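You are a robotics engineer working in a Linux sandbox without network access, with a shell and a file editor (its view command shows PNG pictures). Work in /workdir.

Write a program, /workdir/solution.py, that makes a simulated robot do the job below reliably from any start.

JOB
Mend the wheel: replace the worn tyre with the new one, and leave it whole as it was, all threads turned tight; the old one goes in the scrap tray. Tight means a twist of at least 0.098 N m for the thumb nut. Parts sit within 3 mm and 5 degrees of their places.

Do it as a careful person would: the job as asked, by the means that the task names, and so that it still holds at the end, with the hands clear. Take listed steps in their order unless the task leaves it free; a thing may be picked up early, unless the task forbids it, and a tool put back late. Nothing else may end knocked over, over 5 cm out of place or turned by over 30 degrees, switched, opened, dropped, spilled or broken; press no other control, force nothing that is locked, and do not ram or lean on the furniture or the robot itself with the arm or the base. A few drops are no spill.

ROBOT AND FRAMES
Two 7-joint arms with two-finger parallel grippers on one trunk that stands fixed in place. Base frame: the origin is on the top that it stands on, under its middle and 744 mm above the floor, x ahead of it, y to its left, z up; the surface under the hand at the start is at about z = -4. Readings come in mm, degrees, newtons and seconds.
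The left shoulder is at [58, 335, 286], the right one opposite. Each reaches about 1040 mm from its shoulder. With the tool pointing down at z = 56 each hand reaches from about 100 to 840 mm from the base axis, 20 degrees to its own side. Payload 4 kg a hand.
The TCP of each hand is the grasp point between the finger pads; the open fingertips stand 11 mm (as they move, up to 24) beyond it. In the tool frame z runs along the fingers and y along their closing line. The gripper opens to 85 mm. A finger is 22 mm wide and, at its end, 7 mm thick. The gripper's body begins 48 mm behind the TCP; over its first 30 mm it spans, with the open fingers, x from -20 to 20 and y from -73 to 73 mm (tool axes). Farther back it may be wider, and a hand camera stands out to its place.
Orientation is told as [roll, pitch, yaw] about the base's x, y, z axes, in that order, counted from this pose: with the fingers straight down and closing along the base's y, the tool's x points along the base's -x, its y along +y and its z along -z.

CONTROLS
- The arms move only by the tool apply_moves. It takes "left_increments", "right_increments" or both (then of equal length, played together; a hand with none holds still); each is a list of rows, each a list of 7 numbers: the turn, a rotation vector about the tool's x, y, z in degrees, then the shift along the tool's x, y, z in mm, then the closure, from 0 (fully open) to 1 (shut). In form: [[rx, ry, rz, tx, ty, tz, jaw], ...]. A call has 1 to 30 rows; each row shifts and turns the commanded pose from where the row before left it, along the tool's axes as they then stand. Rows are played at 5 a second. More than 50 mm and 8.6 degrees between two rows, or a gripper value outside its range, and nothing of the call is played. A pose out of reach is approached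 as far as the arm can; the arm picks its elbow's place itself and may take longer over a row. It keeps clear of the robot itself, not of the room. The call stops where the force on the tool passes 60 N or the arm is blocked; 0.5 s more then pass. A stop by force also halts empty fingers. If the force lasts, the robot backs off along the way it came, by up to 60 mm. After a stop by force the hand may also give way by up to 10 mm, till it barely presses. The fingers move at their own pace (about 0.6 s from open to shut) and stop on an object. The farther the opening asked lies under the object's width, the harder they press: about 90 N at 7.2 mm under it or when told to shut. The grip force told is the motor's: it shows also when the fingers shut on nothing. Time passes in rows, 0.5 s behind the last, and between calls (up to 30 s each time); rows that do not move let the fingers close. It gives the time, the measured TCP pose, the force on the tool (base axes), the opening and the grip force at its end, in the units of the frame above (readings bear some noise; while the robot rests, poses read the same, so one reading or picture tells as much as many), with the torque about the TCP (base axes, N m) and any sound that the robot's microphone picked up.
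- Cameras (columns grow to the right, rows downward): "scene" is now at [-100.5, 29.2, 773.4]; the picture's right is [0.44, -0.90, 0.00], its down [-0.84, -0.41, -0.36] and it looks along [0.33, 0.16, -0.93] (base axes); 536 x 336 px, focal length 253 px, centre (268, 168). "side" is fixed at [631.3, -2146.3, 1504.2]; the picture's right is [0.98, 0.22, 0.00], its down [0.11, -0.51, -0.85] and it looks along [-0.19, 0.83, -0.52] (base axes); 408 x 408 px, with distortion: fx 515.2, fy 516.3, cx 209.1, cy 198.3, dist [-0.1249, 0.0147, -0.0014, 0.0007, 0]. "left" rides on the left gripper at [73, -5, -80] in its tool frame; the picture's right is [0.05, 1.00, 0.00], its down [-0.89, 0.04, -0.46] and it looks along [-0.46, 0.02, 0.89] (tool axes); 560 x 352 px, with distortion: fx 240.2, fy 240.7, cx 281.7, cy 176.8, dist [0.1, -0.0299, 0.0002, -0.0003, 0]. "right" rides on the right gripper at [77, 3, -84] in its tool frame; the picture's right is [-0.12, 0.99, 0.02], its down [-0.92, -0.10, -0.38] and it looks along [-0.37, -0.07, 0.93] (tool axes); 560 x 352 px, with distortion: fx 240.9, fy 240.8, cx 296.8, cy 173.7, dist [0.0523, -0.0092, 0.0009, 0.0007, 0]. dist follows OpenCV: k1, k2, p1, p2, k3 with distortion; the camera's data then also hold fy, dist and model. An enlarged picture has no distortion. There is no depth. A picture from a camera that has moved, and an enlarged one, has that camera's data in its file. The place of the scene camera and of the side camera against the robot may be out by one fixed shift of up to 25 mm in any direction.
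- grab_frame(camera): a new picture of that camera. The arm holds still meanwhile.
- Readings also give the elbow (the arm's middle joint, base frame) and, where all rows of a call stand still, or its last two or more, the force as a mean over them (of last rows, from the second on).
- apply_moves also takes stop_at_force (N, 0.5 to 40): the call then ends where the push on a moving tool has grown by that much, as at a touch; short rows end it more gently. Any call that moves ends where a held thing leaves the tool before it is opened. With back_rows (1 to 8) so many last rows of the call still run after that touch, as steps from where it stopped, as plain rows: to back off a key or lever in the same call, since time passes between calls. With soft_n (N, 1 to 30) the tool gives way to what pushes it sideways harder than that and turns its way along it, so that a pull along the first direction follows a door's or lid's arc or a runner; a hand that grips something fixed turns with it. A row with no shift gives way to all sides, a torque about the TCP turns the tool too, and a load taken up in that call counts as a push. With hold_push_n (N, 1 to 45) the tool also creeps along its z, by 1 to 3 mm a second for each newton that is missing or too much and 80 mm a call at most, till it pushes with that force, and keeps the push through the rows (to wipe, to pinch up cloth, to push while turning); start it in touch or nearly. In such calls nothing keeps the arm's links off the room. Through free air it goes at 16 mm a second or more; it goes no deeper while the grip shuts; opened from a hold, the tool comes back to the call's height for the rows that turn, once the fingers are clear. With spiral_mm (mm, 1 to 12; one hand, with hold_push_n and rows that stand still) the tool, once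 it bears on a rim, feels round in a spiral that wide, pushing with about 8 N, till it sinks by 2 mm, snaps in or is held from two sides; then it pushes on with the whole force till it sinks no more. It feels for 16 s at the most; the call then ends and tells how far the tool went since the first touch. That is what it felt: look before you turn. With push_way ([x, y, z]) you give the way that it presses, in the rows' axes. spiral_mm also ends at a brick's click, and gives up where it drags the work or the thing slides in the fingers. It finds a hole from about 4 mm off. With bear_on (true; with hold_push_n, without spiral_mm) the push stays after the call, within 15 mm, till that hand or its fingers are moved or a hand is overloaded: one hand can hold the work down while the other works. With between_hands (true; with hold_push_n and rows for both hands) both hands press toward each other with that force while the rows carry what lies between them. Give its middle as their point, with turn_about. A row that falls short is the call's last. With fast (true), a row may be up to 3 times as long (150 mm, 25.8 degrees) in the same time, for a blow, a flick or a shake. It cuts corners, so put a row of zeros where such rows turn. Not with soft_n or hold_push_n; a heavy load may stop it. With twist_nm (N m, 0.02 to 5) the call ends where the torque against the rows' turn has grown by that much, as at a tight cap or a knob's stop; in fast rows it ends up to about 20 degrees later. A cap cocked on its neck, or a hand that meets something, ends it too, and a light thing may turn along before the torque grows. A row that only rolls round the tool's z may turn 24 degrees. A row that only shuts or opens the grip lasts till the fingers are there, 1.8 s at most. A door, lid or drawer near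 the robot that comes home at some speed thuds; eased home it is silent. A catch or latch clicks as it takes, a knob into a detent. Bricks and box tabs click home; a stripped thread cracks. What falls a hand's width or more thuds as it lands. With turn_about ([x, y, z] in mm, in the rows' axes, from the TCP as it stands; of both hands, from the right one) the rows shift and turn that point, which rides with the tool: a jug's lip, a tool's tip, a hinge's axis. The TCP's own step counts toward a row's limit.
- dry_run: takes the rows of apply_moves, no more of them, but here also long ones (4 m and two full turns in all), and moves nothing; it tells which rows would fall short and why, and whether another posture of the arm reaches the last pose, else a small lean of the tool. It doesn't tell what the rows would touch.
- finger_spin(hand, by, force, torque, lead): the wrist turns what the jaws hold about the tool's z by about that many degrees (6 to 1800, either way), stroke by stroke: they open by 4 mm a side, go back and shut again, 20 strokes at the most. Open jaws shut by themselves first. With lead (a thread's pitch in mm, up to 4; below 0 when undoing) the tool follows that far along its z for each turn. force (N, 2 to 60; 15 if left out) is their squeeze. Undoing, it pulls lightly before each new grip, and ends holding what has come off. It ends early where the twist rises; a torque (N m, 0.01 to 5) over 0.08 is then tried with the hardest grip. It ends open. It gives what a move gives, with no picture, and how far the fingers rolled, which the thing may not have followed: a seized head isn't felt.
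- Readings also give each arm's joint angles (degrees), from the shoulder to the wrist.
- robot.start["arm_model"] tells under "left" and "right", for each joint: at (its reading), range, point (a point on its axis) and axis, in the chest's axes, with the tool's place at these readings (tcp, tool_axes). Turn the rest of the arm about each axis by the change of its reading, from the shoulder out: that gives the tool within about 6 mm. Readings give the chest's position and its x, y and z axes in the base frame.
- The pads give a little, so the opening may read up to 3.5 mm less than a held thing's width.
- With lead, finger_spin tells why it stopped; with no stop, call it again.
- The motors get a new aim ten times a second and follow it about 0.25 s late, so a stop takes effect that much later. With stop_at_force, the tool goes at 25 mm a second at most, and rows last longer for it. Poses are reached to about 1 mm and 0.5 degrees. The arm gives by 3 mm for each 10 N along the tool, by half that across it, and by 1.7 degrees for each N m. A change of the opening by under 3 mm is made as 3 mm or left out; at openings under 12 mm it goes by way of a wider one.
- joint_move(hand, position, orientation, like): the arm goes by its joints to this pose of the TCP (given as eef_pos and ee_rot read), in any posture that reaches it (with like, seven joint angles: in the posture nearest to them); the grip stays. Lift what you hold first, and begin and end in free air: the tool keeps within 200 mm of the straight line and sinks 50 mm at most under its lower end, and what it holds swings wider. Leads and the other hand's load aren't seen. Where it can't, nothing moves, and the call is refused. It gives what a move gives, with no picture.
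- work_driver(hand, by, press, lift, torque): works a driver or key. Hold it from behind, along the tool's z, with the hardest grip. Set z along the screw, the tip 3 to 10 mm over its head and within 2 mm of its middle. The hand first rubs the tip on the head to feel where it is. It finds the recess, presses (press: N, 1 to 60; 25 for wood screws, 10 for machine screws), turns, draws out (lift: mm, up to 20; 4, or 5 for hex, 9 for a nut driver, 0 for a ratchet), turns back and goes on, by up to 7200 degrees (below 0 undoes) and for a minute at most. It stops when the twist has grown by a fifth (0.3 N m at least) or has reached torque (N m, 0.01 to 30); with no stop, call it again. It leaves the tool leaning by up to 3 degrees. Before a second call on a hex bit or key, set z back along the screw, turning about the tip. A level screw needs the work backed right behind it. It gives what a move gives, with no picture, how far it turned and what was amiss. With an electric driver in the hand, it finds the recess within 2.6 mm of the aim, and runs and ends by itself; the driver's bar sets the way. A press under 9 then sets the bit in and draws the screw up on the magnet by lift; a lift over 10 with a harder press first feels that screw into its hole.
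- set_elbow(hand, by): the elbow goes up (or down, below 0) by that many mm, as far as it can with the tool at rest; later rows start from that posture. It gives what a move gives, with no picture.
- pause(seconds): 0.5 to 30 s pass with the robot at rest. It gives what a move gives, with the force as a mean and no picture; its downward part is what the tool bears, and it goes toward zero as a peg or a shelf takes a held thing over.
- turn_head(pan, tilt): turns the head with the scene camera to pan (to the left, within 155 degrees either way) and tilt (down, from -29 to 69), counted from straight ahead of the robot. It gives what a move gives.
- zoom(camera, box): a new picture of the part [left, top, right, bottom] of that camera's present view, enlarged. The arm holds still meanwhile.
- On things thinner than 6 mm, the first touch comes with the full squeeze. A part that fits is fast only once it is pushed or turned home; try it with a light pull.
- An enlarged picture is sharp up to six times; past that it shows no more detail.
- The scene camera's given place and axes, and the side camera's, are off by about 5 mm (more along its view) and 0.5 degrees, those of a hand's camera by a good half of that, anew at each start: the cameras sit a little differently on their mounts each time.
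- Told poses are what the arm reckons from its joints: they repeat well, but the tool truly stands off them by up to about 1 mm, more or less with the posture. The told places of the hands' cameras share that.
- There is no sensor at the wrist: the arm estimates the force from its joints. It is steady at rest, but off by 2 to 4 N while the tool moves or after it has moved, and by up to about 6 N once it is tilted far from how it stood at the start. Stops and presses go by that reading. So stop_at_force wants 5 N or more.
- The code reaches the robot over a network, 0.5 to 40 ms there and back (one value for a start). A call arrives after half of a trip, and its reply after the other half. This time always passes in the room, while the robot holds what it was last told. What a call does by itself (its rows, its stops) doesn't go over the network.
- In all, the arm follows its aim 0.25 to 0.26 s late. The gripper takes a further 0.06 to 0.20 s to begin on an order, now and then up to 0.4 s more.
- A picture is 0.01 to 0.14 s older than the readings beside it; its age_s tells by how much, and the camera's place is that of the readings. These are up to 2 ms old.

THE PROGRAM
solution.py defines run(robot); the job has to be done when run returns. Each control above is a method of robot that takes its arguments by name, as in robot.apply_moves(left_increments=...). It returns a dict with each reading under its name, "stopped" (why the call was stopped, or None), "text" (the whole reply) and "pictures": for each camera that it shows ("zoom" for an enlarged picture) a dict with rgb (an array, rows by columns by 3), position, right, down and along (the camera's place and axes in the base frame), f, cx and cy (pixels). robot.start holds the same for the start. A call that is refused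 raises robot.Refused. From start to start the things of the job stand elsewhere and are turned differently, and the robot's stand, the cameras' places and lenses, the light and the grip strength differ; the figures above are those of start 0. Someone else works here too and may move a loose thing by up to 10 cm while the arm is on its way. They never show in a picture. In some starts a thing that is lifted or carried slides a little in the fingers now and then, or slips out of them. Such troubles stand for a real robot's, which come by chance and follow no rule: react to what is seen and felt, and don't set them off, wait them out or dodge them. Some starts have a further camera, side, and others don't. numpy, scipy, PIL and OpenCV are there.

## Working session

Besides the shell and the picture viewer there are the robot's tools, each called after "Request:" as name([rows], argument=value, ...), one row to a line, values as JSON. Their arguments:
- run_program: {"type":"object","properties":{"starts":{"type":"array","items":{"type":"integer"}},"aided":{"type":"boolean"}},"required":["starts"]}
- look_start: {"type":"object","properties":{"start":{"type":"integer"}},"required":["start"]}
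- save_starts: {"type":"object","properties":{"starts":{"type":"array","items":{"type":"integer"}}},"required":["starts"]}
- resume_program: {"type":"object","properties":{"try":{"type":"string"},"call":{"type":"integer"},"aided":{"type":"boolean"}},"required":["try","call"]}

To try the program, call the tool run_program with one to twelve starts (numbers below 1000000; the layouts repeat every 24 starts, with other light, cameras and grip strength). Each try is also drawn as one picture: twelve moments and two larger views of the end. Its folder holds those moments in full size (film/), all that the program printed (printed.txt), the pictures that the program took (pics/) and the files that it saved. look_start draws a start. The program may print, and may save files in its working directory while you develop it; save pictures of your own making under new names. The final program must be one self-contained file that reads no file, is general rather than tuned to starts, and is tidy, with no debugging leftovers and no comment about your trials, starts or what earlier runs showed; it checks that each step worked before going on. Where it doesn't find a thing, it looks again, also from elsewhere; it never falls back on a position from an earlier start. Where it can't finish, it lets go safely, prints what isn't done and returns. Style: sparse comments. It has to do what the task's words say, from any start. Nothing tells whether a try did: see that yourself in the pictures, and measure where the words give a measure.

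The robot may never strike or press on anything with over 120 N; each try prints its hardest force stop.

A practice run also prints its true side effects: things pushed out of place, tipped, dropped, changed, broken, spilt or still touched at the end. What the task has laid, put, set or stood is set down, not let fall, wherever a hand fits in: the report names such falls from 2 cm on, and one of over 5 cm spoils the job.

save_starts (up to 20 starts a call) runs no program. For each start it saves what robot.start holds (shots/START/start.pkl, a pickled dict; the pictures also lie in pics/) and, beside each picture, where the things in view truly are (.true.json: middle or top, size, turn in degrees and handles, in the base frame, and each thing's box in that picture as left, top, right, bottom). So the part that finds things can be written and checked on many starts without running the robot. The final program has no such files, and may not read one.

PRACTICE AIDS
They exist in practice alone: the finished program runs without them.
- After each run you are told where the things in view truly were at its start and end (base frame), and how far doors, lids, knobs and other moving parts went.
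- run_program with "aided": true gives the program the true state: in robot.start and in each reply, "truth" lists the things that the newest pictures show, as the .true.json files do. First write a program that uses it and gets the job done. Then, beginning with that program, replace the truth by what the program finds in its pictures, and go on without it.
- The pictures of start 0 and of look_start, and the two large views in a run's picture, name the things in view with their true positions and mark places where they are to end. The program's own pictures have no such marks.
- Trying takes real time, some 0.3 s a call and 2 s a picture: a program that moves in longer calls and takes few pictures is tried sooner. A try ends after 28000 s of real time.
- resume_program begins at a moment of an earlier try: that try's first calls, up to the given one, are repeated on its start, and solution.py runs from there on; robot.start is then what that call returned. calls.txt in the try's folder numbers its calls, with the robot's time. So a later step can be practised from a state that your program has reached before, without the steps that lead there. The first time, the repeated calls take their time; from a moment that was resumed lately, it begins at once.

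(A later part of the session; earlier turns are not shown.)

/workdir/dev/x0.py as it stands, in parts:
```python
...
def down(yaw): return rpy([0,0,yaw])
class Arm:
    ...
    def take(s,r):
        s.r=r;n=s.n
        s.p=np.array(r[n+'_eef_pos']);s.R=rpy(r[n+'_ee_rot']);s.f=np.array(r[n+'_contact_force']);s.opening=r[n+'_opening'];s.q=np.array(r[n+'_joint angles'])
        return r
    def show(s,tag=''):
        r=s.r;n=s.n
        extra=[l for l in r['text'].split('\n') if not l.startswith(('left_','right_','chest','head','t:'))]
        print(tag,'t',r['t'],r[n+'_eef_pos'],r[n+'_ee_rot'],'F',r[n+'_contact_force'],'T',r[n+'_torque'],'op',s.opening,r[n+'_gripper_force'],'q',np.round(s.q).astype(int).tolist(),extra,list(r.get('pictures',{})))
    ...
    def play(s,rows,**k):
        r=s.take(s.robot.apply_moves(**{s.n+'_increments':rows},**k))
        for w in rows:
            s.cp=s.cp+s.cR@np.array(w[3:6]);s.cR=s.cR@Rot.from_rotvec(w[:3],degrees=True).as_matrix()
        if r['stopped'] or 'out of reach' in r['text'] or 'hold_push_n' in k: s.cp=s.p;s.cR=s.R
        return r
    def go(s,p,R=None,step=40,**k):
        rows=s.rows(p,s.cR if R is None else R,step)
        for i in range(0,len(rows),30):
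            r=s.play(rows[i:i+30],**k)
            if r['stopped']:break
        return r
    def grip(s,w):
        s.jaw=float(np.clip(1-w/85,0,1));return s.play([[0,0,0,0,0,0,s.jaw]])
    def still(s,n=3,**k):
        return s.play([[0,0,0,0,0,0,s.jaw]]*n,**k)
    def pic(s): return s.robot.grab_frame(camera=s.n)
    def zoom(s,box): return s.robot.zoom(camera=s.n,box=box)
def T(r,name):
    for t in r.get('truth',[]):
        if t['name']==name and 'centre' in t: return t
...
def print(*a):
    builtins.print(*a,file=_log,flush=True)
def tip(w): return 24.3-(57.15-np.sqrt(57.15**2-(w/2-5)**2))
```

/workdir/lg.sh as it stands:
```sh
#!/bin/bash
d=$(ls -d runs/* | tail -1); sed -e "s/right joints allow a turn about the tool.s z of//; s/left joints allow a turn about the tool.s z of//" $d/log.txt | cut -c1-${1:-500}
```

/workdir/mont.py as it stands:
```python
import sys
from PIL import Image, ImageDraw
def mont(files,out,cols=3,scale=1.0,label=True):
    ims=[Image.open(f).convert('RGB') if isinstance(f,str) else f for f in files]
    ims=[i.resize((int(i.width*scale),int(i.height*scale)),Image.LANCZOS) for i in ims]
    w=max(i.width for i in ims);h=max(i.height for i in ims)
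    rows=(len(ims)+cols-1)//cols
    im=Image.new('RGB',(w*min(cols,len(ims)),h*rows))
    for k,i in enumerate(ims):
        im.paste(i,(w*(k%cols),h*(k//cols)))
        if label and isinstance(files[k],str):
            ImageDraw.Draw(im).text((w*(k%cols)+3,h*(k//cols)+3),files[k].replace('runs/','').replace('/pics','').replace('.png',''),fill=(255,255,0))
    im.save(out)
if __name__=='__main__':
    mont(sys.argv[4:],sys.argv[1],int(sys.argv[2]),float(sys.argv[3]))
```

View /workdir/m.png

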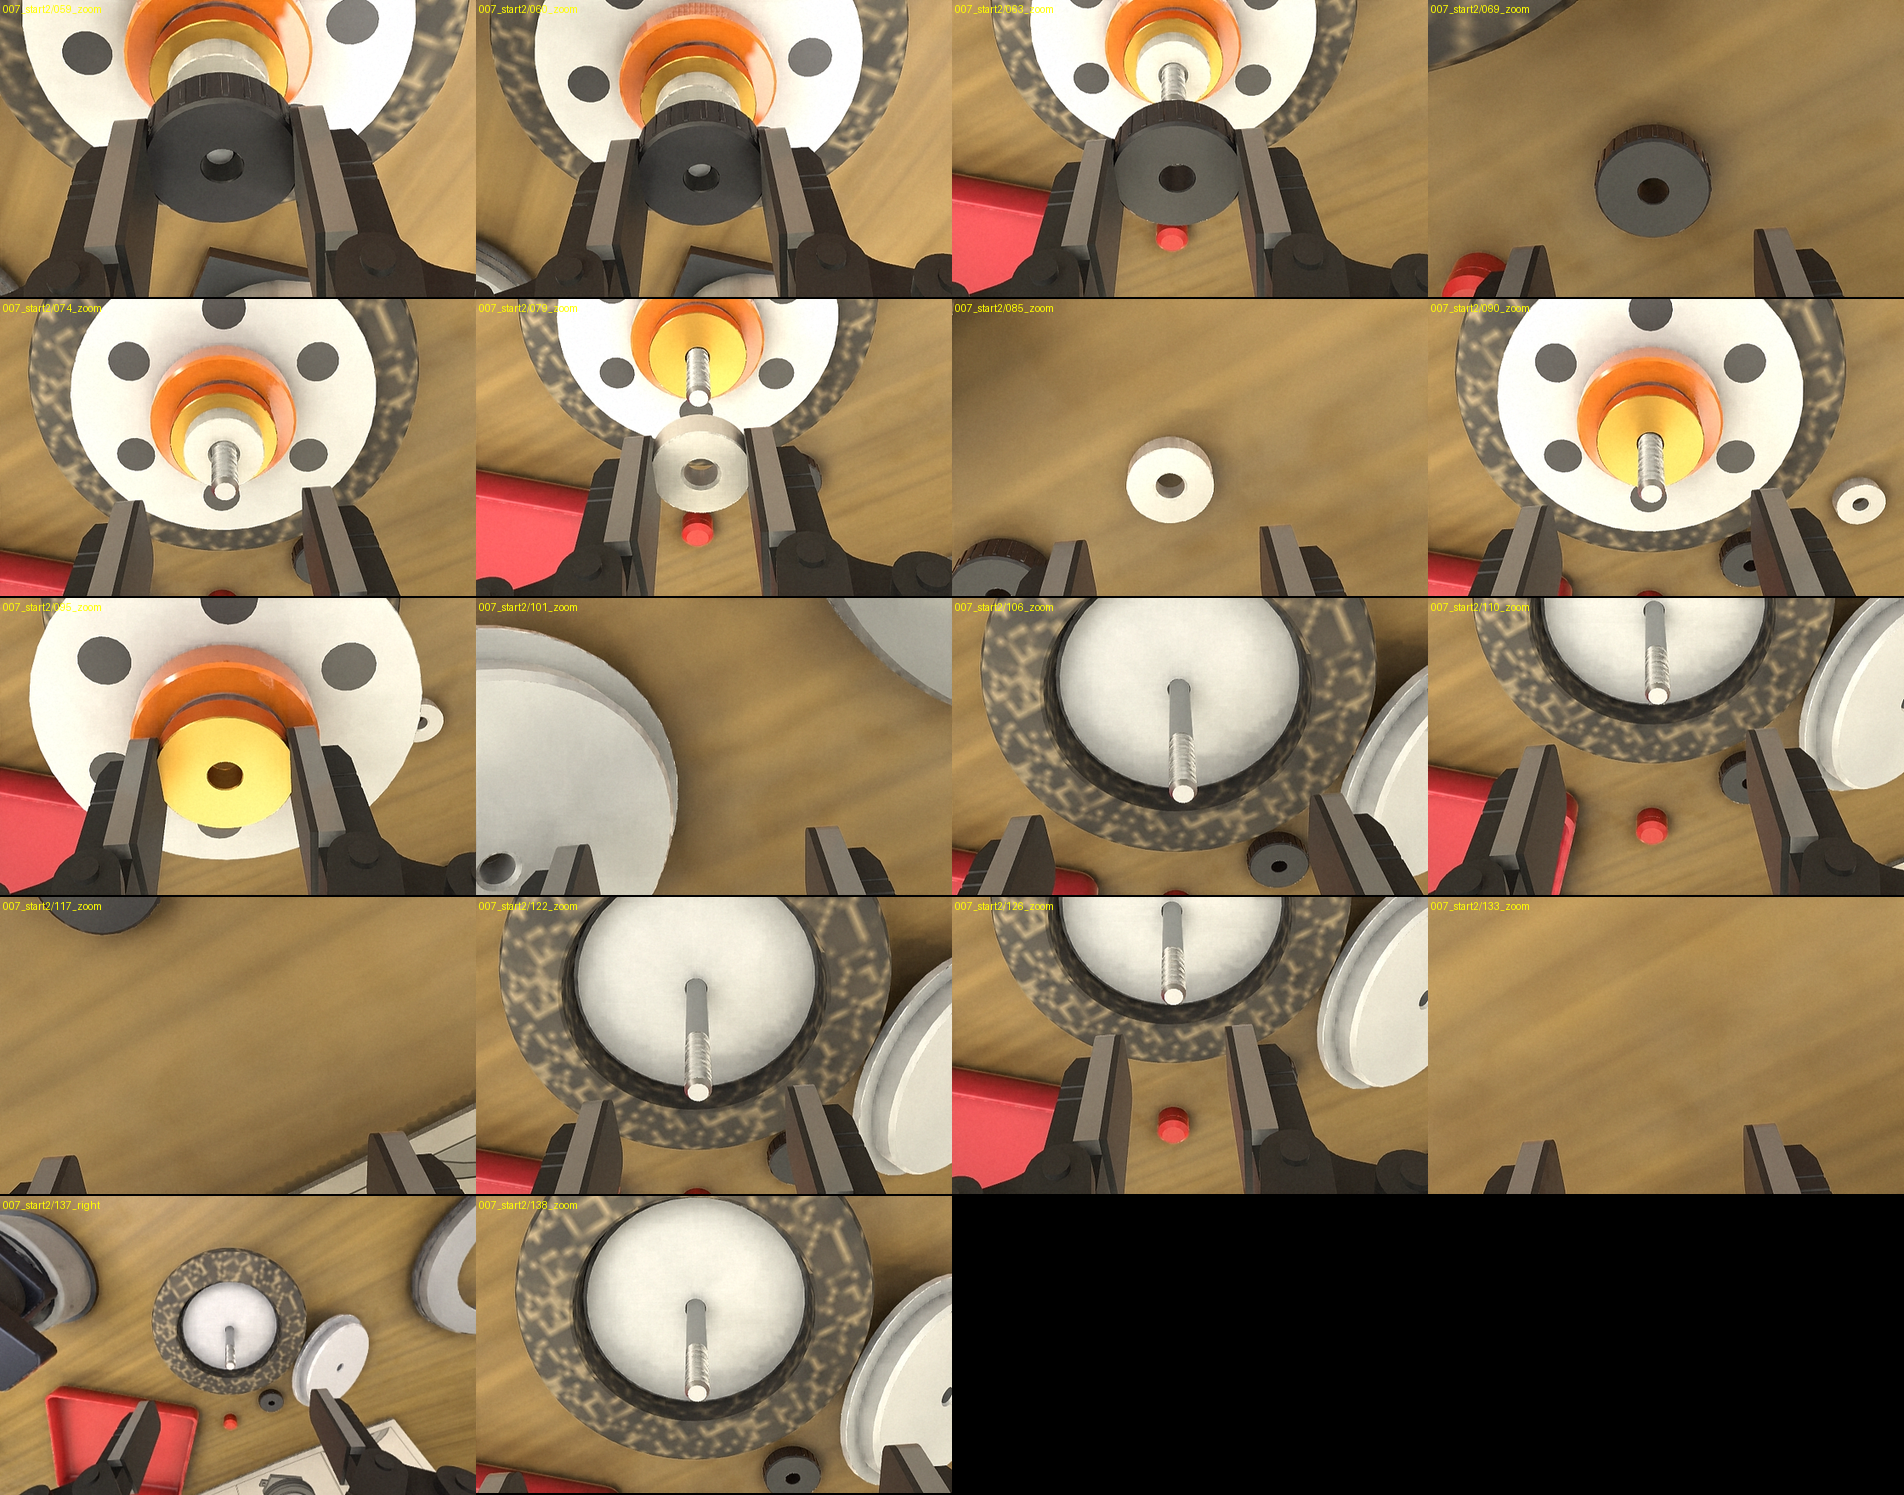

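```bash
cd /workdir; sed -n 66,76p runs/007_start2/calls.txt | tr '\n' ';'
cat > dev/e5.py <<'E'
def run(robot):
    a=Arm(robot,'right');a.show()
    x,y=155,135;Y=-30;B=[160,150,400,301]
    a.grip(66);a.go([x,y,145],down(Y))
    a.go([x,y,60+tip(52)],down(Y));a.show('refl')
    a.grip(46);a.show('grip')
    for i in range(4):
        a.go(a.cp+[0,0,1.5]);a.still(3);a.show('pull')
    r=a.zoom(B)
    for n in ['reflector ring','outer rim','flanged bush']:print(T(r,n))
    a.go([x,y,60+tip(52)],step=2);a.grip(66);a.go([x,y,75+tip(36)]);a.grip(46);a.still(3);a.show();a.grip(29);a.still(3);a.show('grip')
    for i in range(4):
        a.go(a.cp+[0,0,1.5]);a.still(3);a.show('pull')
    r=a.zoom(B)
    for n in ['reflector ring','outer rim','flanged bush']:print(T(r,n))
    a.go(a.cp+[0,0,10])
    for k in (10,20,35):
        a.play([[0,0,0,0,0,-k,a.jaw],[0,0,0,0,0,k,a.jaw]]*3,fast=True);a.show('shake')
    r=a.zoom(B)
    for n in ['reflector ring','outer rim','flanged bush']:print(T(r,n))
    a.go([x,y,185],step=15);a.still(3);a.show('up');a.pic()
    a.go([390,-300,185]);a.go([390,-300,55]);a.still(3);a.show();a.go([390,-300,40],step=2,stop_at_force=7);a.show('set');a.grip(50);a.go([390,-300,100]);a.still(3);a.show();r=a.pic()
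    for n in ['reflector ring','outer rim','flanged bush']:print(T(r,n))
    a.go([390,-300,185]);a.go([x,y,185],down(Y));a.pic()
    g=np.array([x,y,0])-63*down(Y)[:,1]
    a.grip(45);a.go(g+[0,0,150]);a.go(g+[0,0,80]);a.pic();a.go(g+[0,0,50],step=2,stop_at_force=6);a.show('touch inner')
    a.go(a.p+[0,0,2]);a.grip(18);a.show('grip');a.pic()
    for i in range(5):
        a.go(a.cp+[0,0,3]);a.still(3);a.show('pull')
    a.go(g+[0,0,175],step=15);a.show();r=a.pic();print(T(r,'worn tyre'),T(r,'inner rim'))
E
cat dev/x0.py dev/e5.py > solution.py
```

```text
66 324.8 s apply_moves;67 325.7 s apply_moves;68 326.6 s apply_moves;69 326.6 s zoom;70 327.9 s apply_moves;71 329.4 s apply_moves;72 330.3 s apply_moves;73 331.0 s apply_moves;74 331.0 s zoom;75 331.9 s apply_moves;76 333.0 s apply_moves;
```

Request:
resume_program(try="007_start2", call=72, aided=true)

```text
start 2: the program ran to its end; ended at 399 s after 68 calls; force stops 0; side effects: wheel tyre old is still touched; picture: runs/008_start2/film.png
truly, at the start (base frame, mm): new tyre middle [259.0, 380.0, 7.0], turned -27.0 degrees; outer rim middle [155.0, 135.0, 59.0], turned -96.0 degrees; reflector ring middle [155.0, 135.0, 64.0], turned -96.0 degrees; flanged bush middle [155.0, 135.0, 74.0], turned -96.0 degrees; thumb nut middle [155.0, 135.0, 96.0], turned -96.0 degrees; axle cap middle [155.0, 135.0, 110.0], turned -96.0 degrees; worn tyre middle [155.0, 135.0, 41.0], turned -96.0 degrees; scrap tray top [235.0, -122.0, -1.0], turned -139.0 degrees; wheel leaflet middle [506.0, 16.0, 130.0], turned -92.0 degrees; scrap tray middle [235.0, -122.0, 7.0], turned -139.0 degrees
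truly, at the end (base frame, mm): inner rim middle [155.0, 135.0, 32.0], turned -96.0 degrees; new tyre middle [259.0, 380.0, 7.0], turned -27.0 degrees; outer rim middle [390.0, -300.0, 10.0], turned -97.0 degrees; reflector ring middle [389.0, -300.0, 15.0], turned -96.0 degrees; flanged bush middle [390.0, -300.0, 25.0], turned -97.0 degrees; axle spacer middle [290.0, 180.0, -1.0], turned -96.0 degrees; thumb nut middle [291.0, 110.0, 0.0], turned 83.0 degrees; axle cap middle [290.0, 41.0, 2.0], turned -96.0 degrees; worn tyre middle [155.0, 134.0, 152.0], turned -96.0 degrees; scrap tray top [235.0, -122.0, -1.0], turned -139.0 degrees; scrap tray middle [235.0, -122.0, 7.0], turned -139.0 degrees; wheel leaflet middle [506.0, 16.0, 130.0], turned -92.0 degrees
```

```bash
cd /workdir; ./lg.sh 400 | sed -e 's/ q \[[^]]*\]//; s/": \[[^]]*\]"//; s/.size.: \[[^]]*\], //'; d=$(ls -d runs/* | tail -1); python3 mont.py m.png 4 0.8 $(ls $d/pics/*.png | grep -v /000_ | tail -8); tail -1 $d/calls.txt | cut -c1-150
```

```text
 t 329.4 [155.0, 135.6, 166.2] [0.1, 0.0, -30.1] F [-2.6, -1.7, 0.7] T [0.28, -0.34, -0.05] op 50.4 0.1 [] []
refl t 332.1 [154.4, 134.6, 80.3] [-0.2, 0.0, -30.1] F [-2.4, -1.4, 3.3] T [0.19, -0.23, -0.05] op 66.4 0.0 [] []
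grip t 333.0 [154.4, 134.6, 80.6] [-0.1, 0.0, -30.1] F [-2.3, -1.2, 3.6] T [0.15, -0.25, -0.07] op 51.3 37.7 [] []
pull t 334.8 [154.2, 134.4, 81.4] [-0.1, 0.0, -30.1] F [-1.6, -0.6, 2.2] T [0.1, -0.1, -0.08] op 51.3 37.8 [] []
pull t 336.6 [154.3, 134.7, 83.4] [-0.2, 0.0, -30.1] F [-1.3, -0.6, 0.8] T [0.13, -0.19, -0.06] op 51.3 38.1 [] []
pull t 338.4 [154.4, 134.7, 84.3] [-0.1, 0.0, -30.1] F [-1.1, -0.7, 2.7] T [0.11, -0.08, -0.04] op 51.3 37.4 [] []
pull t 340.2 [154.3, 134.4, 85.8] [-0.2, 0.0, -30.1] F [-1.8, 0.8, -2.4] T [-0.13, -0.19, -0.1] op 51.3 37.6 [] []
{'name': 'reflector ring', 'centre': [155.0, 134.0, 69.0], 'yaw': -96.0, 'tilt': 0, 'foot_top_z': [63.0, 75.0]}
{'name': 'outer rim', 'centre': [155.0, 135.0, 60.0], 'yaw': -96.0, 'tilt': 1, 'foot_top_z': [43.0, 76.0]}
{'name': 'flanged bush', 'centre': [155.0, 135.0, 75.0], 'yaw': -96.0, 'tilt': 1, 'foot_top_z': [67.0, 83.0]}
 t 345.4 [154.9, 134.4, 97.8] [-0.1, 0.0, -30.1] F [-3.4, -0.5, 0.0] T [-0.02, -0.32, -0.14] op 46.0 0.1 [] []
grip t 347.4 [155.0, 134.4, 97.8] [-0.1, 0.0, -30.1] F [-2.6, -0.8, 0.5] T [0.02, -0.21, -0.14] op 33.2 30.3 [] []
pull t 349.2 [155.0, 134.4, 98.0] [-0.1, 0.0, -30.1] F [-2.8, -0.7, -2.1] T [0.01, -0.22, -0.13] op 33.2 28.6 [] []
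pull t 351.1 [155.1, 134.3, 99.7] [-0.1, 0.0, -30.1] F [-1.5, -1.3, -2.1] T [0.12, -0.04, -0.1] op 33.2 29.3 [] []
pull t 352.9 [154.9, 134.6, 101.4] [-0.2, 0.0, -30.1] F [-1.1, 0.0, -1.4] T [-0.01, 0.01, -0.02] op 33.2 29.3 [] []
pull t 354.7 [154.9, 134.5, 102.8] [-0.1, 0.0, -30.1] F [-0.9, -0.9, -1.9] T [0.11, 0.02, -0.04] op 33.2 29.9 [] []
{'name': 'reflector ring', 'centre': [154.0, 134.0, 69.0], 'yaw': -96.0, 'tilt': 0, 'foot_top_z': [63.0, 75.0]}
{'name': 'outer rim', 'centre': [155.0, 135.0, 64.0], 'yaw': -96.0, 'tilt': 0, 'foot_top_z': [48.0, 79.0]}
{'name': 'flanged bush', 'centre': [155.0, 135.0, 79.0], 'yaw': -96.0, 'tilt': 0, 'foot_top_z': [71.0, 87.0]}
shake t 357.1 [154.6, 134.4, 114.2] [-0.1, 0.0, -30.1] F [-1.5, 0.2, -1.0] T [0.1, -0.15, -0.03] op 33.2 29.4 [] []
shake t 358.8 [154.5, 134.4, 113.3] [-0.1, 0.0, -30.2] F [0.2, -0.2, -2.9] T [0.13, -0.12, 0.04] op 33.2 29.0 [] []
shake t 360.5 [154.5, 134.8, 114.2] [-0.1, 0.0, -30.1] F [-0.6, -0.8, -1.2] T [0.11, 0.01, -0.06] op 33.2 28.9 [] []
{'name': 'reflector ring', 'centre': [153.0, 135.0, 80.0], 'yaw': -96.0, 'tilt': 1, 'foot_top_z': [74.0, 87.0]}
{'name': 'outer rim', 'centre': [155.0, 135.0, 75.0], 'yaw': -97.0, 'tilt': 1, 'foot_top_z': [58.0, 91.0]}
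{'name': 'flanged bush', 'centre': [154.0, 135.0, 90.0], 'yaw': -97.0, 'tilt': 1, 'foot_top_z': [82.0, 99.0]}
up t 363.2 [154.8, 134.8, 184.8] [-0.1, 0.0, -30.1] F [-2.5, 0.9, -1.3] T [-0.28, -0.3, -0.14] op 33.2 29.8 [] []
 t 370.2 [390.5, -300.5, 55.7] [-0.3, -0.1, -30.1] F [-2.2, -0.5, -3.1] T [0.01, -0.28, -0.05] op 33.2 29.9 [] []
set t 371.9 [390.6, -300.1, 49.4] [-0.3, -0.1, -30.0] F [-2.5, 1.3, -2.5] T [-0.1, -0.28, -0.06] op 33.2 30.1 [, "stopped in row 6 (right hand): the force on the tool changed by as much as was asked; the commanded pose now lies on the row's line, as far along as the tool got"] []
 t 375.1 [389.8, -300.6, 99.5] [-0.3, -0.1, -30.0] F [-1.3, -0.3, 2.2] T [0.09, -0.05, 0.08] op 50.4 0.0 [] []
{'name': 'reflector ring', 'centre': [389.0, -300.0, 15.0], 'yaw': -96.0, 'tilt': 0, 'foot_top_z': [9.0, 21.0]}
{'name': 'outer rim', 'centre': [390.0, -300.0, 10.0], 'yaw': -97.0, 'tilt': 0, 'foot_top_z': [-5.0, 25.0]}
{'name': 'flanged bush', 'centre': [390.0, -300.0, 25.0], 'yaw': -97.0, 'tilt': 1, 'foot_top_z': [17.0, 34.0]}
touch inner t 385.7 [122.4, 80.2, 63.0] [0.1, 0.4, -30.1] F [-1.8, -1.7, 2.5] T [0.38, -0.18, -0.01] op 45.5 0.1 [, "stopped in row 11 (right hand): the force on the tool changed by as much as was asked; the commanded pose now lies on the row's line, as far along as the tool got"] []
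grip t 387.5 [122.8, 80.6, 65.5] [0.0, 0.5, -30.1] F [-4.1, -0.7, 3.8] T [0.15, -0.52, -0.07] op 26.0 61.5 [] []
pull t 389.3 [122.7, 80.5, 68.2] [-0.1, 0.4, -30.1] F [-1.1, 0.4, -0.7] T [-0.17, -0.04, -0.21] op 26.0 60.8 [] []
pull t 391.3 [122.5, 80.4, 71.5] [0.1, 0.1, -30.1] F [-2.0, 0.4, 0.4] T [-0.15, -0.14, -0.08] op 26.0 61.1 [] []
pull t 393.1 [122.1, 81.0, 74.0] [0.1, 0.1, -30.1] F [-2.3, -0.8, 0.8] T [0.09, -0.12, -0.13] op 26.0 61.2 [] []
pull t 394.9 [122.6, 80.8, 77.3] [0.1, 0.1, -30.1] F [-3.2, -1.6, 2.7] T [0.06, -0.29, -0.06] op 26.0 61.3 [] []
pull t 396.8 [122.5, 80.4, 80.0] [0.1, 0.1, -30.1] F [-0.8, -0.8, -1.7] T [-0.12, 0.09, -0.07] op 26.0 61.1 [] []
 t 398.6 [122.7, 80.5, 176.0] [0.2, 0.1, -30.1] F [-1.9, -1.1, -2.0] T [0.02, 0.01, -0.12] op 26.0 61.4 [] []
{'name': 'worn tyre', 'centre': [154.0, 134.0, 152.0], 'yaw': -96.0, 'tilt': 0, 'foot_top_z': [138.0, 165.0]} {'name': 'inner rim', 'centre': [155.0, 135.0, 32.0], 'size': [113.0, 113.0, 15.0], 'yaw': -96.0, 'tilt': 0, 'foot_top_z': [24.0, 39.0]}
140 398.7 s grab_frame
```

View /workdir/m.png

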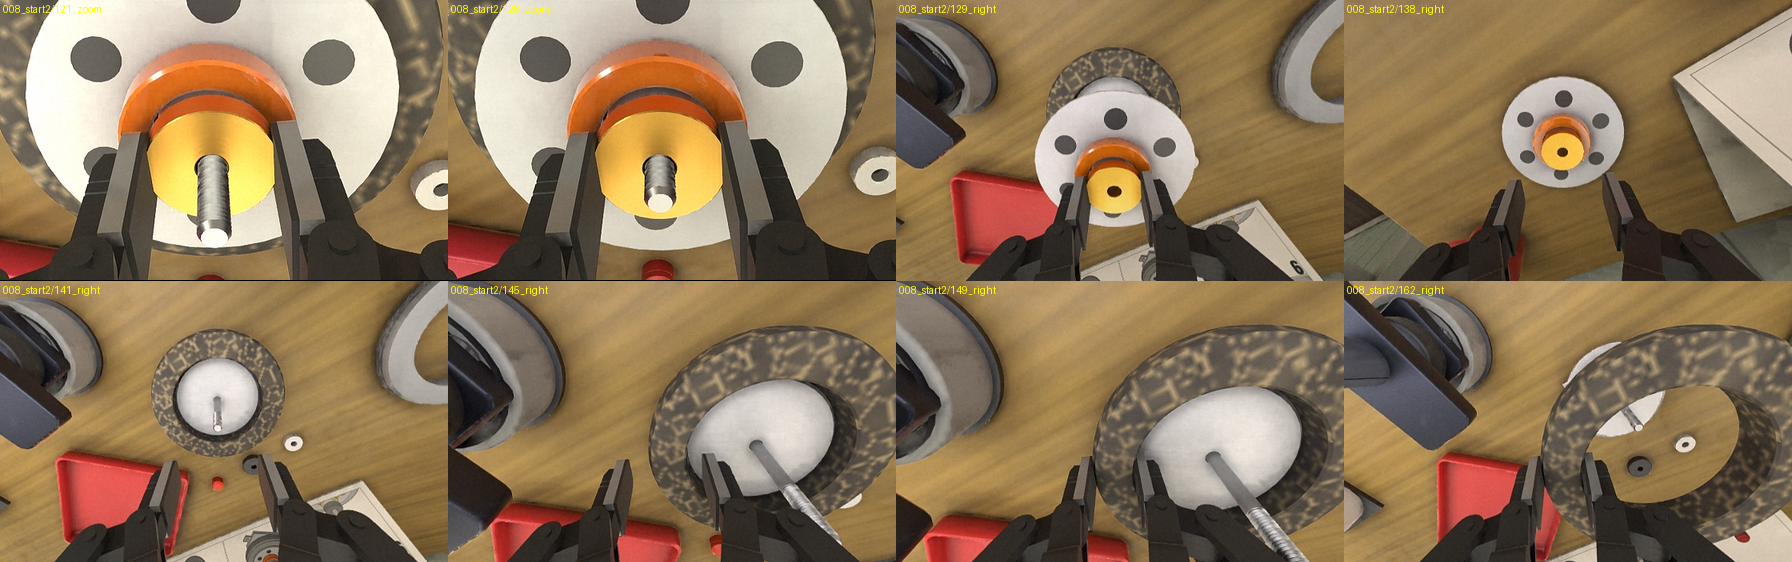

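```bash
cd /workdir; cat > dev/e6.py <<'E'
def run(robot):
    a=Arm(robot,'right');a.show();a.jaw=1-18/85
    x,y=155,135;Y=-30;B=[160,150,400,301]
    def tr(*ns):
        r=a.pic()
        for n in ns:
            t=T(r,n);print('   ',n,t and (t['centre'],t['yaw'],t['tilt'],t['foot_top_z']))
    g=np.array([x,y,0])-63*down(Y)[:,1];ty=down(Y)[:,1];tx=down(Y)[:,0]
    a.go(g+[0,0,85],down(Y))
    for o in (1.5,3,-1.5,-3):
        a.go(g+o*ty+[0,0,80]);a.show(o);a.go(g+o*ty+[0,0,60],step=3,stop_at_force=12);a.show('down');tr('worn tyre');a.go(g+[0,0,80],down(Y))
    a.go(g+[0,0,60],step=3,stop_at_force=12);a.show('down');a.grip(45);a.go(g+[0,0,185]);tr('worn tyre')
    a.go([360,110,185],down(Y));a.go([360,110,30])
    for w in (0,20,34,46,60,85):
        a.grip(w);a.go([360,110,0],step=2,stop_at_force=8);a.still(3);a.show(w);a.go([360,110,30],down(Y))
    a.go([360,110,185]);a.grip(50);a.go([390,-300,185]);a.go([390,-300,51]);a.show();a.grip(29);a.show('grip');a.go([390,-300,185]);a.go([x,y,185]);a.go([x,y,175]);a.show();tr('outer rim')
    a.go([x,y,92],step=4,stop_at_force=12);a.show('rim down');a.grip(50);a.go([x,y,165],down(Y));tr('outer rim','reflector ring','flanged bush')
    a.go([290,180,165]);a.grip(40);a.go([290,180,21]);a.grip(21);a.show('grip');a.go([290,180,150]);a.go([x,y,150]);a.show()
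    a.go([x,y,100],step=4,stop_at_force=10);a.show('spacer down');a.grip(46);a.go([x,y,165],down(Y));tr('axle spacer')
    a.go([291,110,165]);a.go([291,110,22]);a.grip(28);a.show('grip');a.go([291,110,150]);a.go([x,y,150]);a.show()
    a.go([x,y,110],step=2,stop_at_force=8);a.show('nut down');tr('thumb nut')
E
cat dev/x0.py dev/e6.py > solution.py
cat > lg.sh <<'E'
#!/bin/bash
d=$(ls -d runs/* | tail -1); sed -e "s/right joints allow a turn about the tool.s z of//; s/left joints allow a turn about the tool.s z of//" -e 's/ q \[[^]]*\]//; s/": \[[^]]*\]"//; s/.size.: \[[^]]*\], //; s/the force on the tool changed by as much.*got/FORCE/' $d/log.txt | cut -c1-${1:-500}
E
```

```text
(no output)
```

Request:
resume_program(try="008_start2", call=140, aided=true)

```text
start 2: the program ran to its end; ended at 502 s after 77 calls; force stops 0; side effects: wheel nut is still touched; picture: runs/009_start2/film.png
truly, at the start (base frame, mm): new tyre middle [259.0, 380.0, 7.0], turned -27.0 degrees; outer rim middle [155.0, 135.0, 59.0], turned -96.0 degrees; reflector ring middle [155.0, 135.0, 64.0], turned -96.0 degrees; flanged bush middle [155.0, 135.0, 74.0], turned -96.0 degrees; thumb nut middle [155.0, 135.0, 96.0], turned -96.0 degrees; axle cap middle [155.0, 135.0, 110.0], turned -96.0 degrees; worn tyre middle [155.0, 135.0, 41.0], turned -96.0 degrees; scrap tray top [235.0, -122.0, -1.0], turned -139.0 degrees; wheel leaflet middle [506.0, 16.0, 130.0], turned -92.0 degrees; scrap tray middle [235.0, -122.0, 7.0], turned -139.0 degrees
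truly, at the end (base frame, mm): new tyre middle [259.0, 380.0, 7.0], turned -27.0 degrees; outer rim middle [155.0, 135.0, 59.0], turned -97.0 degrees; reflector ring middle [154.0, 135.0, 64.0], turned -97.0 degrees; flanged bush middle [155.0, 135.0, 74.0], turned -97.0 degrees; axle spacer middle [155.0, 134.0, 86.0], turned -97.0 degrees; thumb nut middle [155.0, 135.0, 104.0], turned 83.0 degrees; axle cap middle [290.0, 41.0, 2.0], turned -96.0 degrees; worn tyre middle [155.0, 134.0, 41.0], turned -96.0 degrees; scrap tray top [235.0, -122.0, -1.0], turned -139.0 degrees; scrap tray middle [235.0, -122.0, 7.0], turned -139.0 degrees; wheel leaflet middle [506.0, 16.0, 130.0], turned -92.0 degrees
```

```bash
cd /workdir; ./lg.sh 300;  d=$(ls -d runs/* | tail -1); tail -3 $d/calls.txt | cut -c1-150
```

```text
 t 398.7 [122.8, 80.5, 175.8] [0.1, 0.1, -30.1] F [-1.8, -1.0, -2.1] T [0.01, 0.0, -0.12] op 26.0 61.4 ['taken'] ['right']
1.5 t 400.5 [123.9, 82.5, 79.2] [0.1, 0.1, -30.1] F [-0.5, -0.3, 2.4] T [0.02, 0.15, -0.06] op 26.0 61.2 [] []
down t 402.2 [124.0, 82.2, 71.3] [0.1, 0.1, -30.1] F [-1.1, 0.4, 0.3] T [0.01, -0.05, -0.16] op 26.0 61.4 [, "stopped in row 6 (right hand): FORCE"] []
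    worn tyre ([156.0, 136.0, 47.0], -96.0, 0, [34.0, 60.0])
3 t 403.8 [124.9, 83.4, 81.2] [-0.1, 0.1, -29.8] F [-1.7, -1.6, -0.3] T [0.3, -0.07, -0.07] op 26.0 61.3 [] []
down t 405.5 [124.2, 82.4, 72.4] [-0.1, 0.1, -29.6] F [-1.9, -3.4, 2.0] T [0.07, 0.07, -0.17] op 26.0 61.3 [, "stopped in row 6 (right hand): FORCE"] []
    worn tyre ([156.0, 136.0, 48.0], -95.0, 0, [34.0, 62.0])
-1.5 t 407.1 [124.1, 79.9, 79.8] [0.1, -0.2, -30.1] F [-0.3, -0.8, -1.8] T [0.08, 0.06, -0.17] op 26.0 61.3 [] []
down t 409.3 [123.6, 79.9, 65.1] [0.5, 0.0, -30.0] F [-0.7, -2.3, 2.6] T [0.36, 0.21, 0.05] op 26.0 61.0 [, "stopped in row 7 (right hand): FORCE"] []
    worn tyre ([155.0, 134.0, 41.0], -96.0, 1, [27.0, 56.0])
-3 t 410.7 [122.3, 78.5, 80.0] [-0.4, -0.2, -30.0] F [-0.8, -1.0, -0.4] T [0.16, 0.0, -0.09] op 26.0 60.7 [] []
down t 413.0 [122.6, 79.8, 65.5] [0.2, 0.1, -30.0] F [-1.4, 2.4, 1.0] T [0.21, -0.27, -0.04] op 26.0 61.1 [, "stopped in row 7 (right hand): FORCE"] []
    worn tyre ([154.0, 134.0, 41.0], -96.0, 0, [28.0, 55.0])
down t 416.2 [123.1, 80.0, 65.3] [-0.1, 0.1, -30.2] F [-2.7, 1.9, 1.3] T [0.25, -0.27, -0.02] op 26.0 61.7 [, "stopped in row 7 (right hand): FORCE"] []
    worn tyre ([155.0, 134.0, 41.0], -96.0, 0, [28.0, 54.0])
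0 t 426.8 [360.3, 107.0, 18.6] [-0.6, -0.3, -30.1] F [-3.0, -1.0, 1.8] T [0.2, -0.24, -0.08] op 0.0 62.6 [] []
20 t 431.8 [360.2, 110.4, 18.6] [-0.1, 0.1, -30.0] F [-1.5, -3.1, 1.3] T [0.47, -0.06, -0.05] op 20.0 0.0 [] []
34 t 437.0 [359.8, 109.8, 17.8] [0.1, -0.2, -30.0] F [-2.6, -0.7, 1.0] T [0.19, -0.23, 0.0] op 34.1 0.9 [] []
46 t 442.4 [360.2, 110.3, 16.1] [-0.1, 0.0, -29.9] F [-2.2, -1.7, 0.4] T [0.21, -0.18, -0.15] op 46.0 0.2 [] []
60 t 448.0 [360.2, 110.3, 13.4] [0.0, 0.0, -29.9] F [-2.4, -1.4, 1.7] T [0.32, -0.38, 0.01] op 60.1 0.1 [] []
85 t 454.6 [360.0, 109.8, 5.6] [0.0, 0.0, -29.9] F [-2.0, 0.2, 0.7] T [0.18, -0.04, -0.12] op 84.7 0.1 [] []
 t 464.1 [390.8, -299.8, 49.8] [0.0, 0.0, -29.9] F [-1.0, -1.4, 1.1] T [0.21, -0.08, -0.04] op 49.9 0.0 [] []
grip t 465.2 [390.9, -299.7, 49.8] [-0.1, 0.0, -29.9] F [-1.2, -1.2, 0.6] T [0.21, -0.15, -0.07] op 33.2 27.7 [] []
 t 470.5 [154.6, 134.0, 174.9] [0.4, 0.0, -30.0] F [-0.1, 0.1, -3.0] T [-0.15, 0.03, 0.0] op 33.2 27.9 [] []
    outer rim ([155.0, 135.0, 135.0], -97.0, 0, [119.0, 151.0])
rim down t 475.4 [154.9, 134.5, 98.6] [0.3, 0.0, -30.0] F [-2.0, -0.8, -2.8] T [0.02, -0.2, 0.02] op 33.2 28.0 [, "stopped in row 21 (right hand): FORCE"] []
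    outer rim ([155.0, 135.0, 59.0], -97.0, 0, [43.0, 74.0])
    reflector ring ([154.0, 135.0, 64.0], -97.0, 0, [58.0, 70.0])
    flanged bush ([155.0, 135.0, 74.0], -97.0, 0, [66.0, 82.0])
grip t 484.1 [288.5, 179.8, 19.8] [-0.2, 0.3, -29.9] F [-3.5, -0.5, -0.8] T [-0.01, -0.45, -0.05] op 24.0 21.1 [] []
 t 487.0 [153.9, 135.1, 150.3] [-0.1, 0.2, -29.9] F [-2.7, -0.9, 0.8] T [0.04, -0.29, -0.15] op 24.0 21.4 [] []
spacer down t 490.3 [154.1, 135.5, 107.4] [-0.2, 0.3, -29.9] F [-2.6, -1.9, 1.4] T [0.27, -0.26, 0.02] op 24.0 21.1 [, "stopped in row 13 (right hand): FORCE"] []
    axle spacer ([155.0, 134.0, 86.0], -97.0, 0, [82.0, 90.0])
grip t 496.1 [291.4, 109.2, 21.9] [0.0, 0.0, -29.9] F [-1.1, -0.2, 1.0] T [0.09, -0.28, -0.11] op 31.2 22.5 [] []
 t 498.9 [155.0, 134.5, 149.4] [0.0, -0.2, -29.9] F [-2.3, -0.9, 0.8] T [0.17, -0.18, -0.14] op 31.2 23.1 [] []
nut down t 502.4 [155.6, 134.4, 126.3] [0.0, 0.0, -29.9] F [-1.1, 0.8, -0.1] T [-0.06, -0.12, -0.11] op 31.2 23.1 [, "stopped in row 15 (right hand): FORCE"] []
    thumb nut ([155.0, 135.0, 104.0], 83.0, 0, [99.0, 110.0])
215 498.9 s apply_moves
216 502.4 s apply_moves
217 502.4 s grab_frame
```

```bash
cd /workdir; cat > dev/e7.py <<'E'
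def run(robot):
    a=Arm(robot,'right');a.show();a.jaw=1-28/85
    x,y=155,135;Y=-30;B=[160,150,400,301]
    def tr(*ns):
        r=a.zoom([200,190,360,290])
        for n in ns:
            t=T(r,n);print('   ',n,t and (t['centre'],t['yaw'],t['tilt'],t['foot_top_z']))
    z=a.p[2]
    a.go([x,y,z-1.0],down(Y));a.show()
    for i in range(6):
        a.play([[0,0,24,0,0,0,a.jaw]]*7,twist_nm=0.5);a.show('turn')
        z-=1.25*168/360
        a.grip(42);a.show('open')
        a.play([[0,0,-24,0,0,0,a.jaw]]*7);a.go([x,y,z],down(Y));a.show('back');tr('thumb nut')
        a.grip(28)
    for i in range(3):
        r=a.take(robot.finger_spin(hand='right',by=1800,lead=1.25,torque=0.15));a.show('spin');tr('thumb nut','outer rim','axle spacer')
        if r['stopped']:break
    for tq in (0.15,0.2,0.3,0.45,0.7,1.0):
        r=a.take(robot.finger_spin(hand='right',by=90,lead=1.25,torque=tq));a.show(tq);tr('thumb nut')
E
cat dev/x0.py dev/e7.py > solution.py
```

```text
(no output)
```

Request:
resume_program(try="009_start2", call=217, aided=true)

```text
start 2: the program ran to its end; ended at 564 s after 51 calls; force stops 0; side effects: the hand isn't clear of wheel nut; picture: runs/010_start2/film.png
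truly, at the start (base frame, mm): new tyre middle [259.0, 380.0, 7.0], turned -27.0 degrees; outer rim middle [155.0, 135.0, 59.0], turned -96.0 degrees; reflector ring middle [155.0, 135.0, 64.0], turned -96.0 degrees; flanged bush middle [155.0, 135.0, 74.0], turned -96.0 degrees; thumb nut middle [155.0, 135.0, 96.0], turned -96.0 degrees; axle cap middle [155.0, 135.0, 110.0], turned -96.0 degrees; worn tyre middle [155.0, 135.0, 41.0], turned -96.0 degrees; scrap tray top [235.0, -122.0, -1.0], turned -139.0 degrees; wheel leaflet middle [506.0, 16.0, 130.0], turned -92.0 degrees; scrap tray middle [235.0, -122.0, 7.0], turned -139.0 degrees
truly, at the end (base frame, mm): inner rim middle [155.0, 135.0, 32.0], turned -96.0 degrees; new tyre middle [259.0, 380.0, 7.0], turned -27.0 degrees; outer rim middle [155.0, 135.0, 59.0], turned -97.0 degrees; reflector ring middle [154.0, 135.0, 64.0], turned -97.0 degrees; flanged bush middle [155.0, 135.0, 74.0], turned -97.0 degrees; axle spacer middle [155.0, 135.0, 86.0], turned -97.0 degrees; thumb nut middle [155.0, 135.0, 104.0], turned 103.0 degrees; axle cap middle [290.0, 41.0, 2.0], turned -96.0 degrees; worn tyre middle [155.0, 134.0, 41.0], turned -96.0 degrees; scrap tray top [235.0, -122.0, -1.0], turned -139.0 degrees; scrap tray middle [235.0, -122.0, 7.0], turned -139.0 degrees; wheel leaflet middle [506.0, 16.0, 130.0], turned -92.0 degrees
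```

```bash
cd /workdir; ./lg.sh 400 | grep -v ^open;  d=$(ls -d runs/* | tail -1); grep spin $d/calls.txt | cut -c1-150
```

```text
 t 501.4 [155.5, 134.6, 135.5] [0.0, -0.1, -29.9] F [-0.8, 0.8, 1.1] T [-0.14, -0.09, -0.06] op 31.2 22.8 ['taken'] ['right']
 t 502.1 [155.3, 134.8, 134.7] [0.0, -0.2, -29.9] F [-0.1, -3.0, 1.7] T [0.03, -0.1, -0.01] op 31.2 22.6 [] []
turn t 504.8 [154.1, 135.8, 136.6] [-0.2, -0.1, 161.4] F [-2.4, -3.9, 4.3] T [0.34, -0.18, -0.1] op 31.2 22.8 [] []
back t 509.2 [154.8, 135.4, 135.1] [-0.2, 0.0, -30.1] F [-2.5, -0.8, -0.6] T [0.17, -0.33, 0.01] op 42.5 0.0 [] []
    thumb nut ([155.0, 135.0, 104.0], -85.0, 0, [99.0, 110.0])
turn t 512.9 [154.7, 135.0, 135.4] [-0.2, 0.2, 161.7] F [-0.8, -2.6, -0.7] T [0.29, -0.1, -0.02] op 28.4 0.1 [] []
back t 517.1 [155.3, 135.3, 134.6] [-0.1, 0.0, -30.1] F [0.1, -0.2, 0.9] T [0.07, -0.04, -0.01] op 42.5 0.0 [] []
    thumb nut ([155.0, 135.0, 104.0], -85.0, 0, [99.0, 110.0])
turn t 520.6 [154.2, 135.1, 134.9] [-0.1, -0.1, 161.8] F [-1.8, -1.4, -0.6] T [0.26, -0.19, -0.1] op 28.4 0.2 [] []
back t 524.8 [155.0, 135.5, 134.0] [0.0, 0.1, -30.3] F [-0.3, -1.5, 1.4] T [0.19, -0.11, -0.13] op 42.5 0.1 [] []
    thumb nut ([155.0, 135.0, 104.0], -91.0, 0, [99.0, 110.0])
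turn t 528.3 [154.6, 135.2, 134.5] [-0.1, 0.0, 161.6] F [-2.2, -1.3, 0.0] T [0.06, -0.3, -0.1] op 28.4 0.0 [] []
back t 532.7 [155.0, 135.5, 133.8] [0.1, -0.1, -29.9] F [-2.8, -1.4, 1.2] T [0.19, -0.29, -0.2] op 42.5 0.1 [] []
    thumb nut ([155.0, 135.0, 104.0], -122.0, 0, [99.0, 110.0])
turn t 536.2 [154.2, 135.0, 133.9] [-0.1, -0.1, 161.7] F [-0.8, -0.9, 0.6] T [0.04, -0.03, -0.05] op 28.4 0.0 [] []
back t 540.4 [155.2, 135.3, 132.7] [0.0, -0.2, -30.1] F [-0.3, -1.7, -0.2] T [0.29, -0.02, -0.02] op 42.5 0.0 [] []
    thumb nut ([155.0, 135.0, 104.0], -177.0, 0, [99.0, 110.0])
turn t 543.9 [154.0, 135.4, 133.3] [-0.1, -0.1, 161.7] F [-2.4, -0.9, 2.4] T [0.25, -0.25, -0.18] op 28.4 0.0 [] []
back t 548.0 [154.9, 135.3, 132.5] [0.0, -0.2, -30.2] F [-2.3, -2.1, 0.2] T [0.4, -0.28, -0.2] op 42.5 0.1 [] []
    thumb nut ([155.0, 135.0, 104.0], 104.0, 0, [98.0, 109.0])
spin t 551.6 [154.8, 134.9, 134.0] [0.0, -0.2, -30.2] F [-0.7, -1.8, 0.7] T [0.4, 0.06, -0.06] op 0.0 62.5 ['fingers rolled: 0.0', 'strokes: 0', 'stopped: the jaws are shut, and hold nothing'] []
    thumb nut ([155.0, 135.0, 104.0], 103.0, 0, [98.0, 109.0])
    outer rim ([155.0, 135.0, 59.0], -97.0, 0, [43.0, 74.0])
    axle spacer ([155.0, 135.0, 86.0], -97.0, 0, [82.0, 90.0])
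0.15 t 553.6 [154.8, 134.9, 134.0] [0.0, -0.2, -30.2] F [-0.7, -1.7, 0.6] T [0.39, 0.08, -0.08] op 0.0 63.2 ['fingers rolled: 0.0', 'strokes: 0', 'stopped: the jaws are shut, and hold nothing'] []
    thumb nut ([155.0, 135.0, 104.0], 103.0, 0, [98.0, 109.0])
0.2 t 555.6 [154.8, 134.9, 134.0] [0.0, -0.2, -30.2] F [-0.7, -1.6, 0.7] T [0.37, 0.09, -0.08] op 0.0 62.4 ['fingers rolled: 0.0', 'strokes: 0', 'stopped: the jaws are shut, and hold nothing'] []
    thumb nut ([155.0, 135.0, 104.0], 103.0, 0, [98.0, 109.0])
0.3 t 557.6 [154.8, 134.9, 134.0] [0.0, -0.2, -30.2] F [-0.7, -1.8, 0.7] T [0.4, 0.08, -0.06] op 0.0 61.5 ['fingers rolled: 0.0', 'strokes: 0', 'stopped: the jaws are shut, and hold nothing'] []
    thumb nut ([155.0, 135.0, 104.0], 103.0, 0, [98.0, 109.0])
0.45 t 559.7 [154.8, 134.9, 134.0] [0.0, -0.2, -30.2] F [-0.6, -1.7, 0.6] T [0.37, 0.09, -0.06] op 0.0 62.7 ['fingers rolled: 0.0', 'strokes: 0', 'stopped: the jaws are shut, and hold nothing'] []
    thumb nut ([155.0, 135.0, 104.0], 103.0, 0, [98.0, 109.0])
0.7 t 561.7 [154.8, 134.9, 134.0] [0.0, -0.2, -30.2] F [-0.5, -1.8, 0.6] T [0.39, 0.1, -0.05] op 0.0 62.7 ['fingers rolled: 0.0', 'strokes: 0', 'stopped: the jaws are shut, and hold nothing'] []
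    thumb nut ([155.0, 135.0, 104.0], 103.0, 0, [98.0, 109.0])
1.0 t 563.7 [154.8, 134.9, 134.0] [0.0, -0.2, -30.2] F [-0.4, -1.7, 0.5] T [0.38, 0.12, -0.07] op 0.0 62.3 ['fingers rolled: 0.0', 'strokes: 0', 'stopped: the jaws are shut, and hold nothing'] []
    thumb nut ([155.0, 135.0, 104.0], 103.0, 0, [98.0, 109.0])
31 69.9 s finger_spin
33 111.3 s finger_spin
35 151.5 s finger_spin
37 193.2 s finger_spin
39 234.5 s finger_spin
41 275.6 s finger_spin
43 300.4 s finger_spin
255 551.6 s finger_spin
257 553.6 s finger_spin
259 555.6 s finger_spin
261 557.6 s finger_spin
263 559.7 s finger_spin
265 561.7 s finger_spin
267 563.7 s finger_spin
```

```bash
cd /workdir; sed -i 's/    z=a.p\[2\]/    z=126.3;a.grip(42);a.go([x,y,z],down(Y));a.grip(28)/' dev/e7.py; cat dev/x0.py dev/e7.py > solution.py
```

```text
(no output)
```

Request:
resume_program(try="009_start2", call=217, aided=true)

```text
start 2: the program ran to its end; ended at 730 s after 56 calls; force stops 0; side effects: the hand isn't clear of wheel bush; picture: runs/011_start2/film.png
truly, at the start (base frame, mm): new tyre middle [259.0, 380.0, 7.0], turned -27.0 degrees; outer rim middle [155.0, 135.0, 59.0], turned -96.0 degrees; reflector ring middle [155.0, 135.0, 64.0], turned -96.0 degrees; flanged bush middle [155.0, 135.0, 74.0], turned -96.0 degrees; thumb nut middle [155.0, 135.0, 96.0], turned -96.0 degrees; axle cap middle [155.0, 135.0, 110.0], turned -96.0 degrees; worn tyre middle [155.0, 135.0, 41.0], turned -96.0 degrees; scrap tray top [235.0, -122.0, -1.0], turned -139.0 degrees; wheel leaflet middle [506.0, 16.0, 130.0], turned -92.0 degrees; scrap tray middle [235.0, -122.0, 7.0], turned -139.0 degrees
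truly, at the end (base frame, mm): new tyre middle [259.0, 380.0, 7.0], turned -27.0 degrees; outer rim middle [155.0, 135.0, 59.0], turned -97.0 degrees; reflector ring middle [154.0, 135.0, 64.0], turned -97.0 degrees; flanged bush middle [155.0, 135.0, 74.0], turned -97.0 degrees; axle spacer middle [155.0, 135.0, 86.0], turned -97.0 degrees; thumb nut middle [155.0, 135.0, 96.0], turned -102.0 degrees; axle cap middle [290.0, 41.0, 2.0], turned -96.0 degrees; worn tyre middle [155.0, 134.0, 41.0], turned -96.0 degrees; scrap tray top [235.0, -122.0, -1.0], turned -139.0 degrees; scrap tray middle [235.0, -122.0, 7.0], turned -139.0 degrees; wheel leaflet middle [506.0, 16.0, 130.0], turned -92.0 degrees
```

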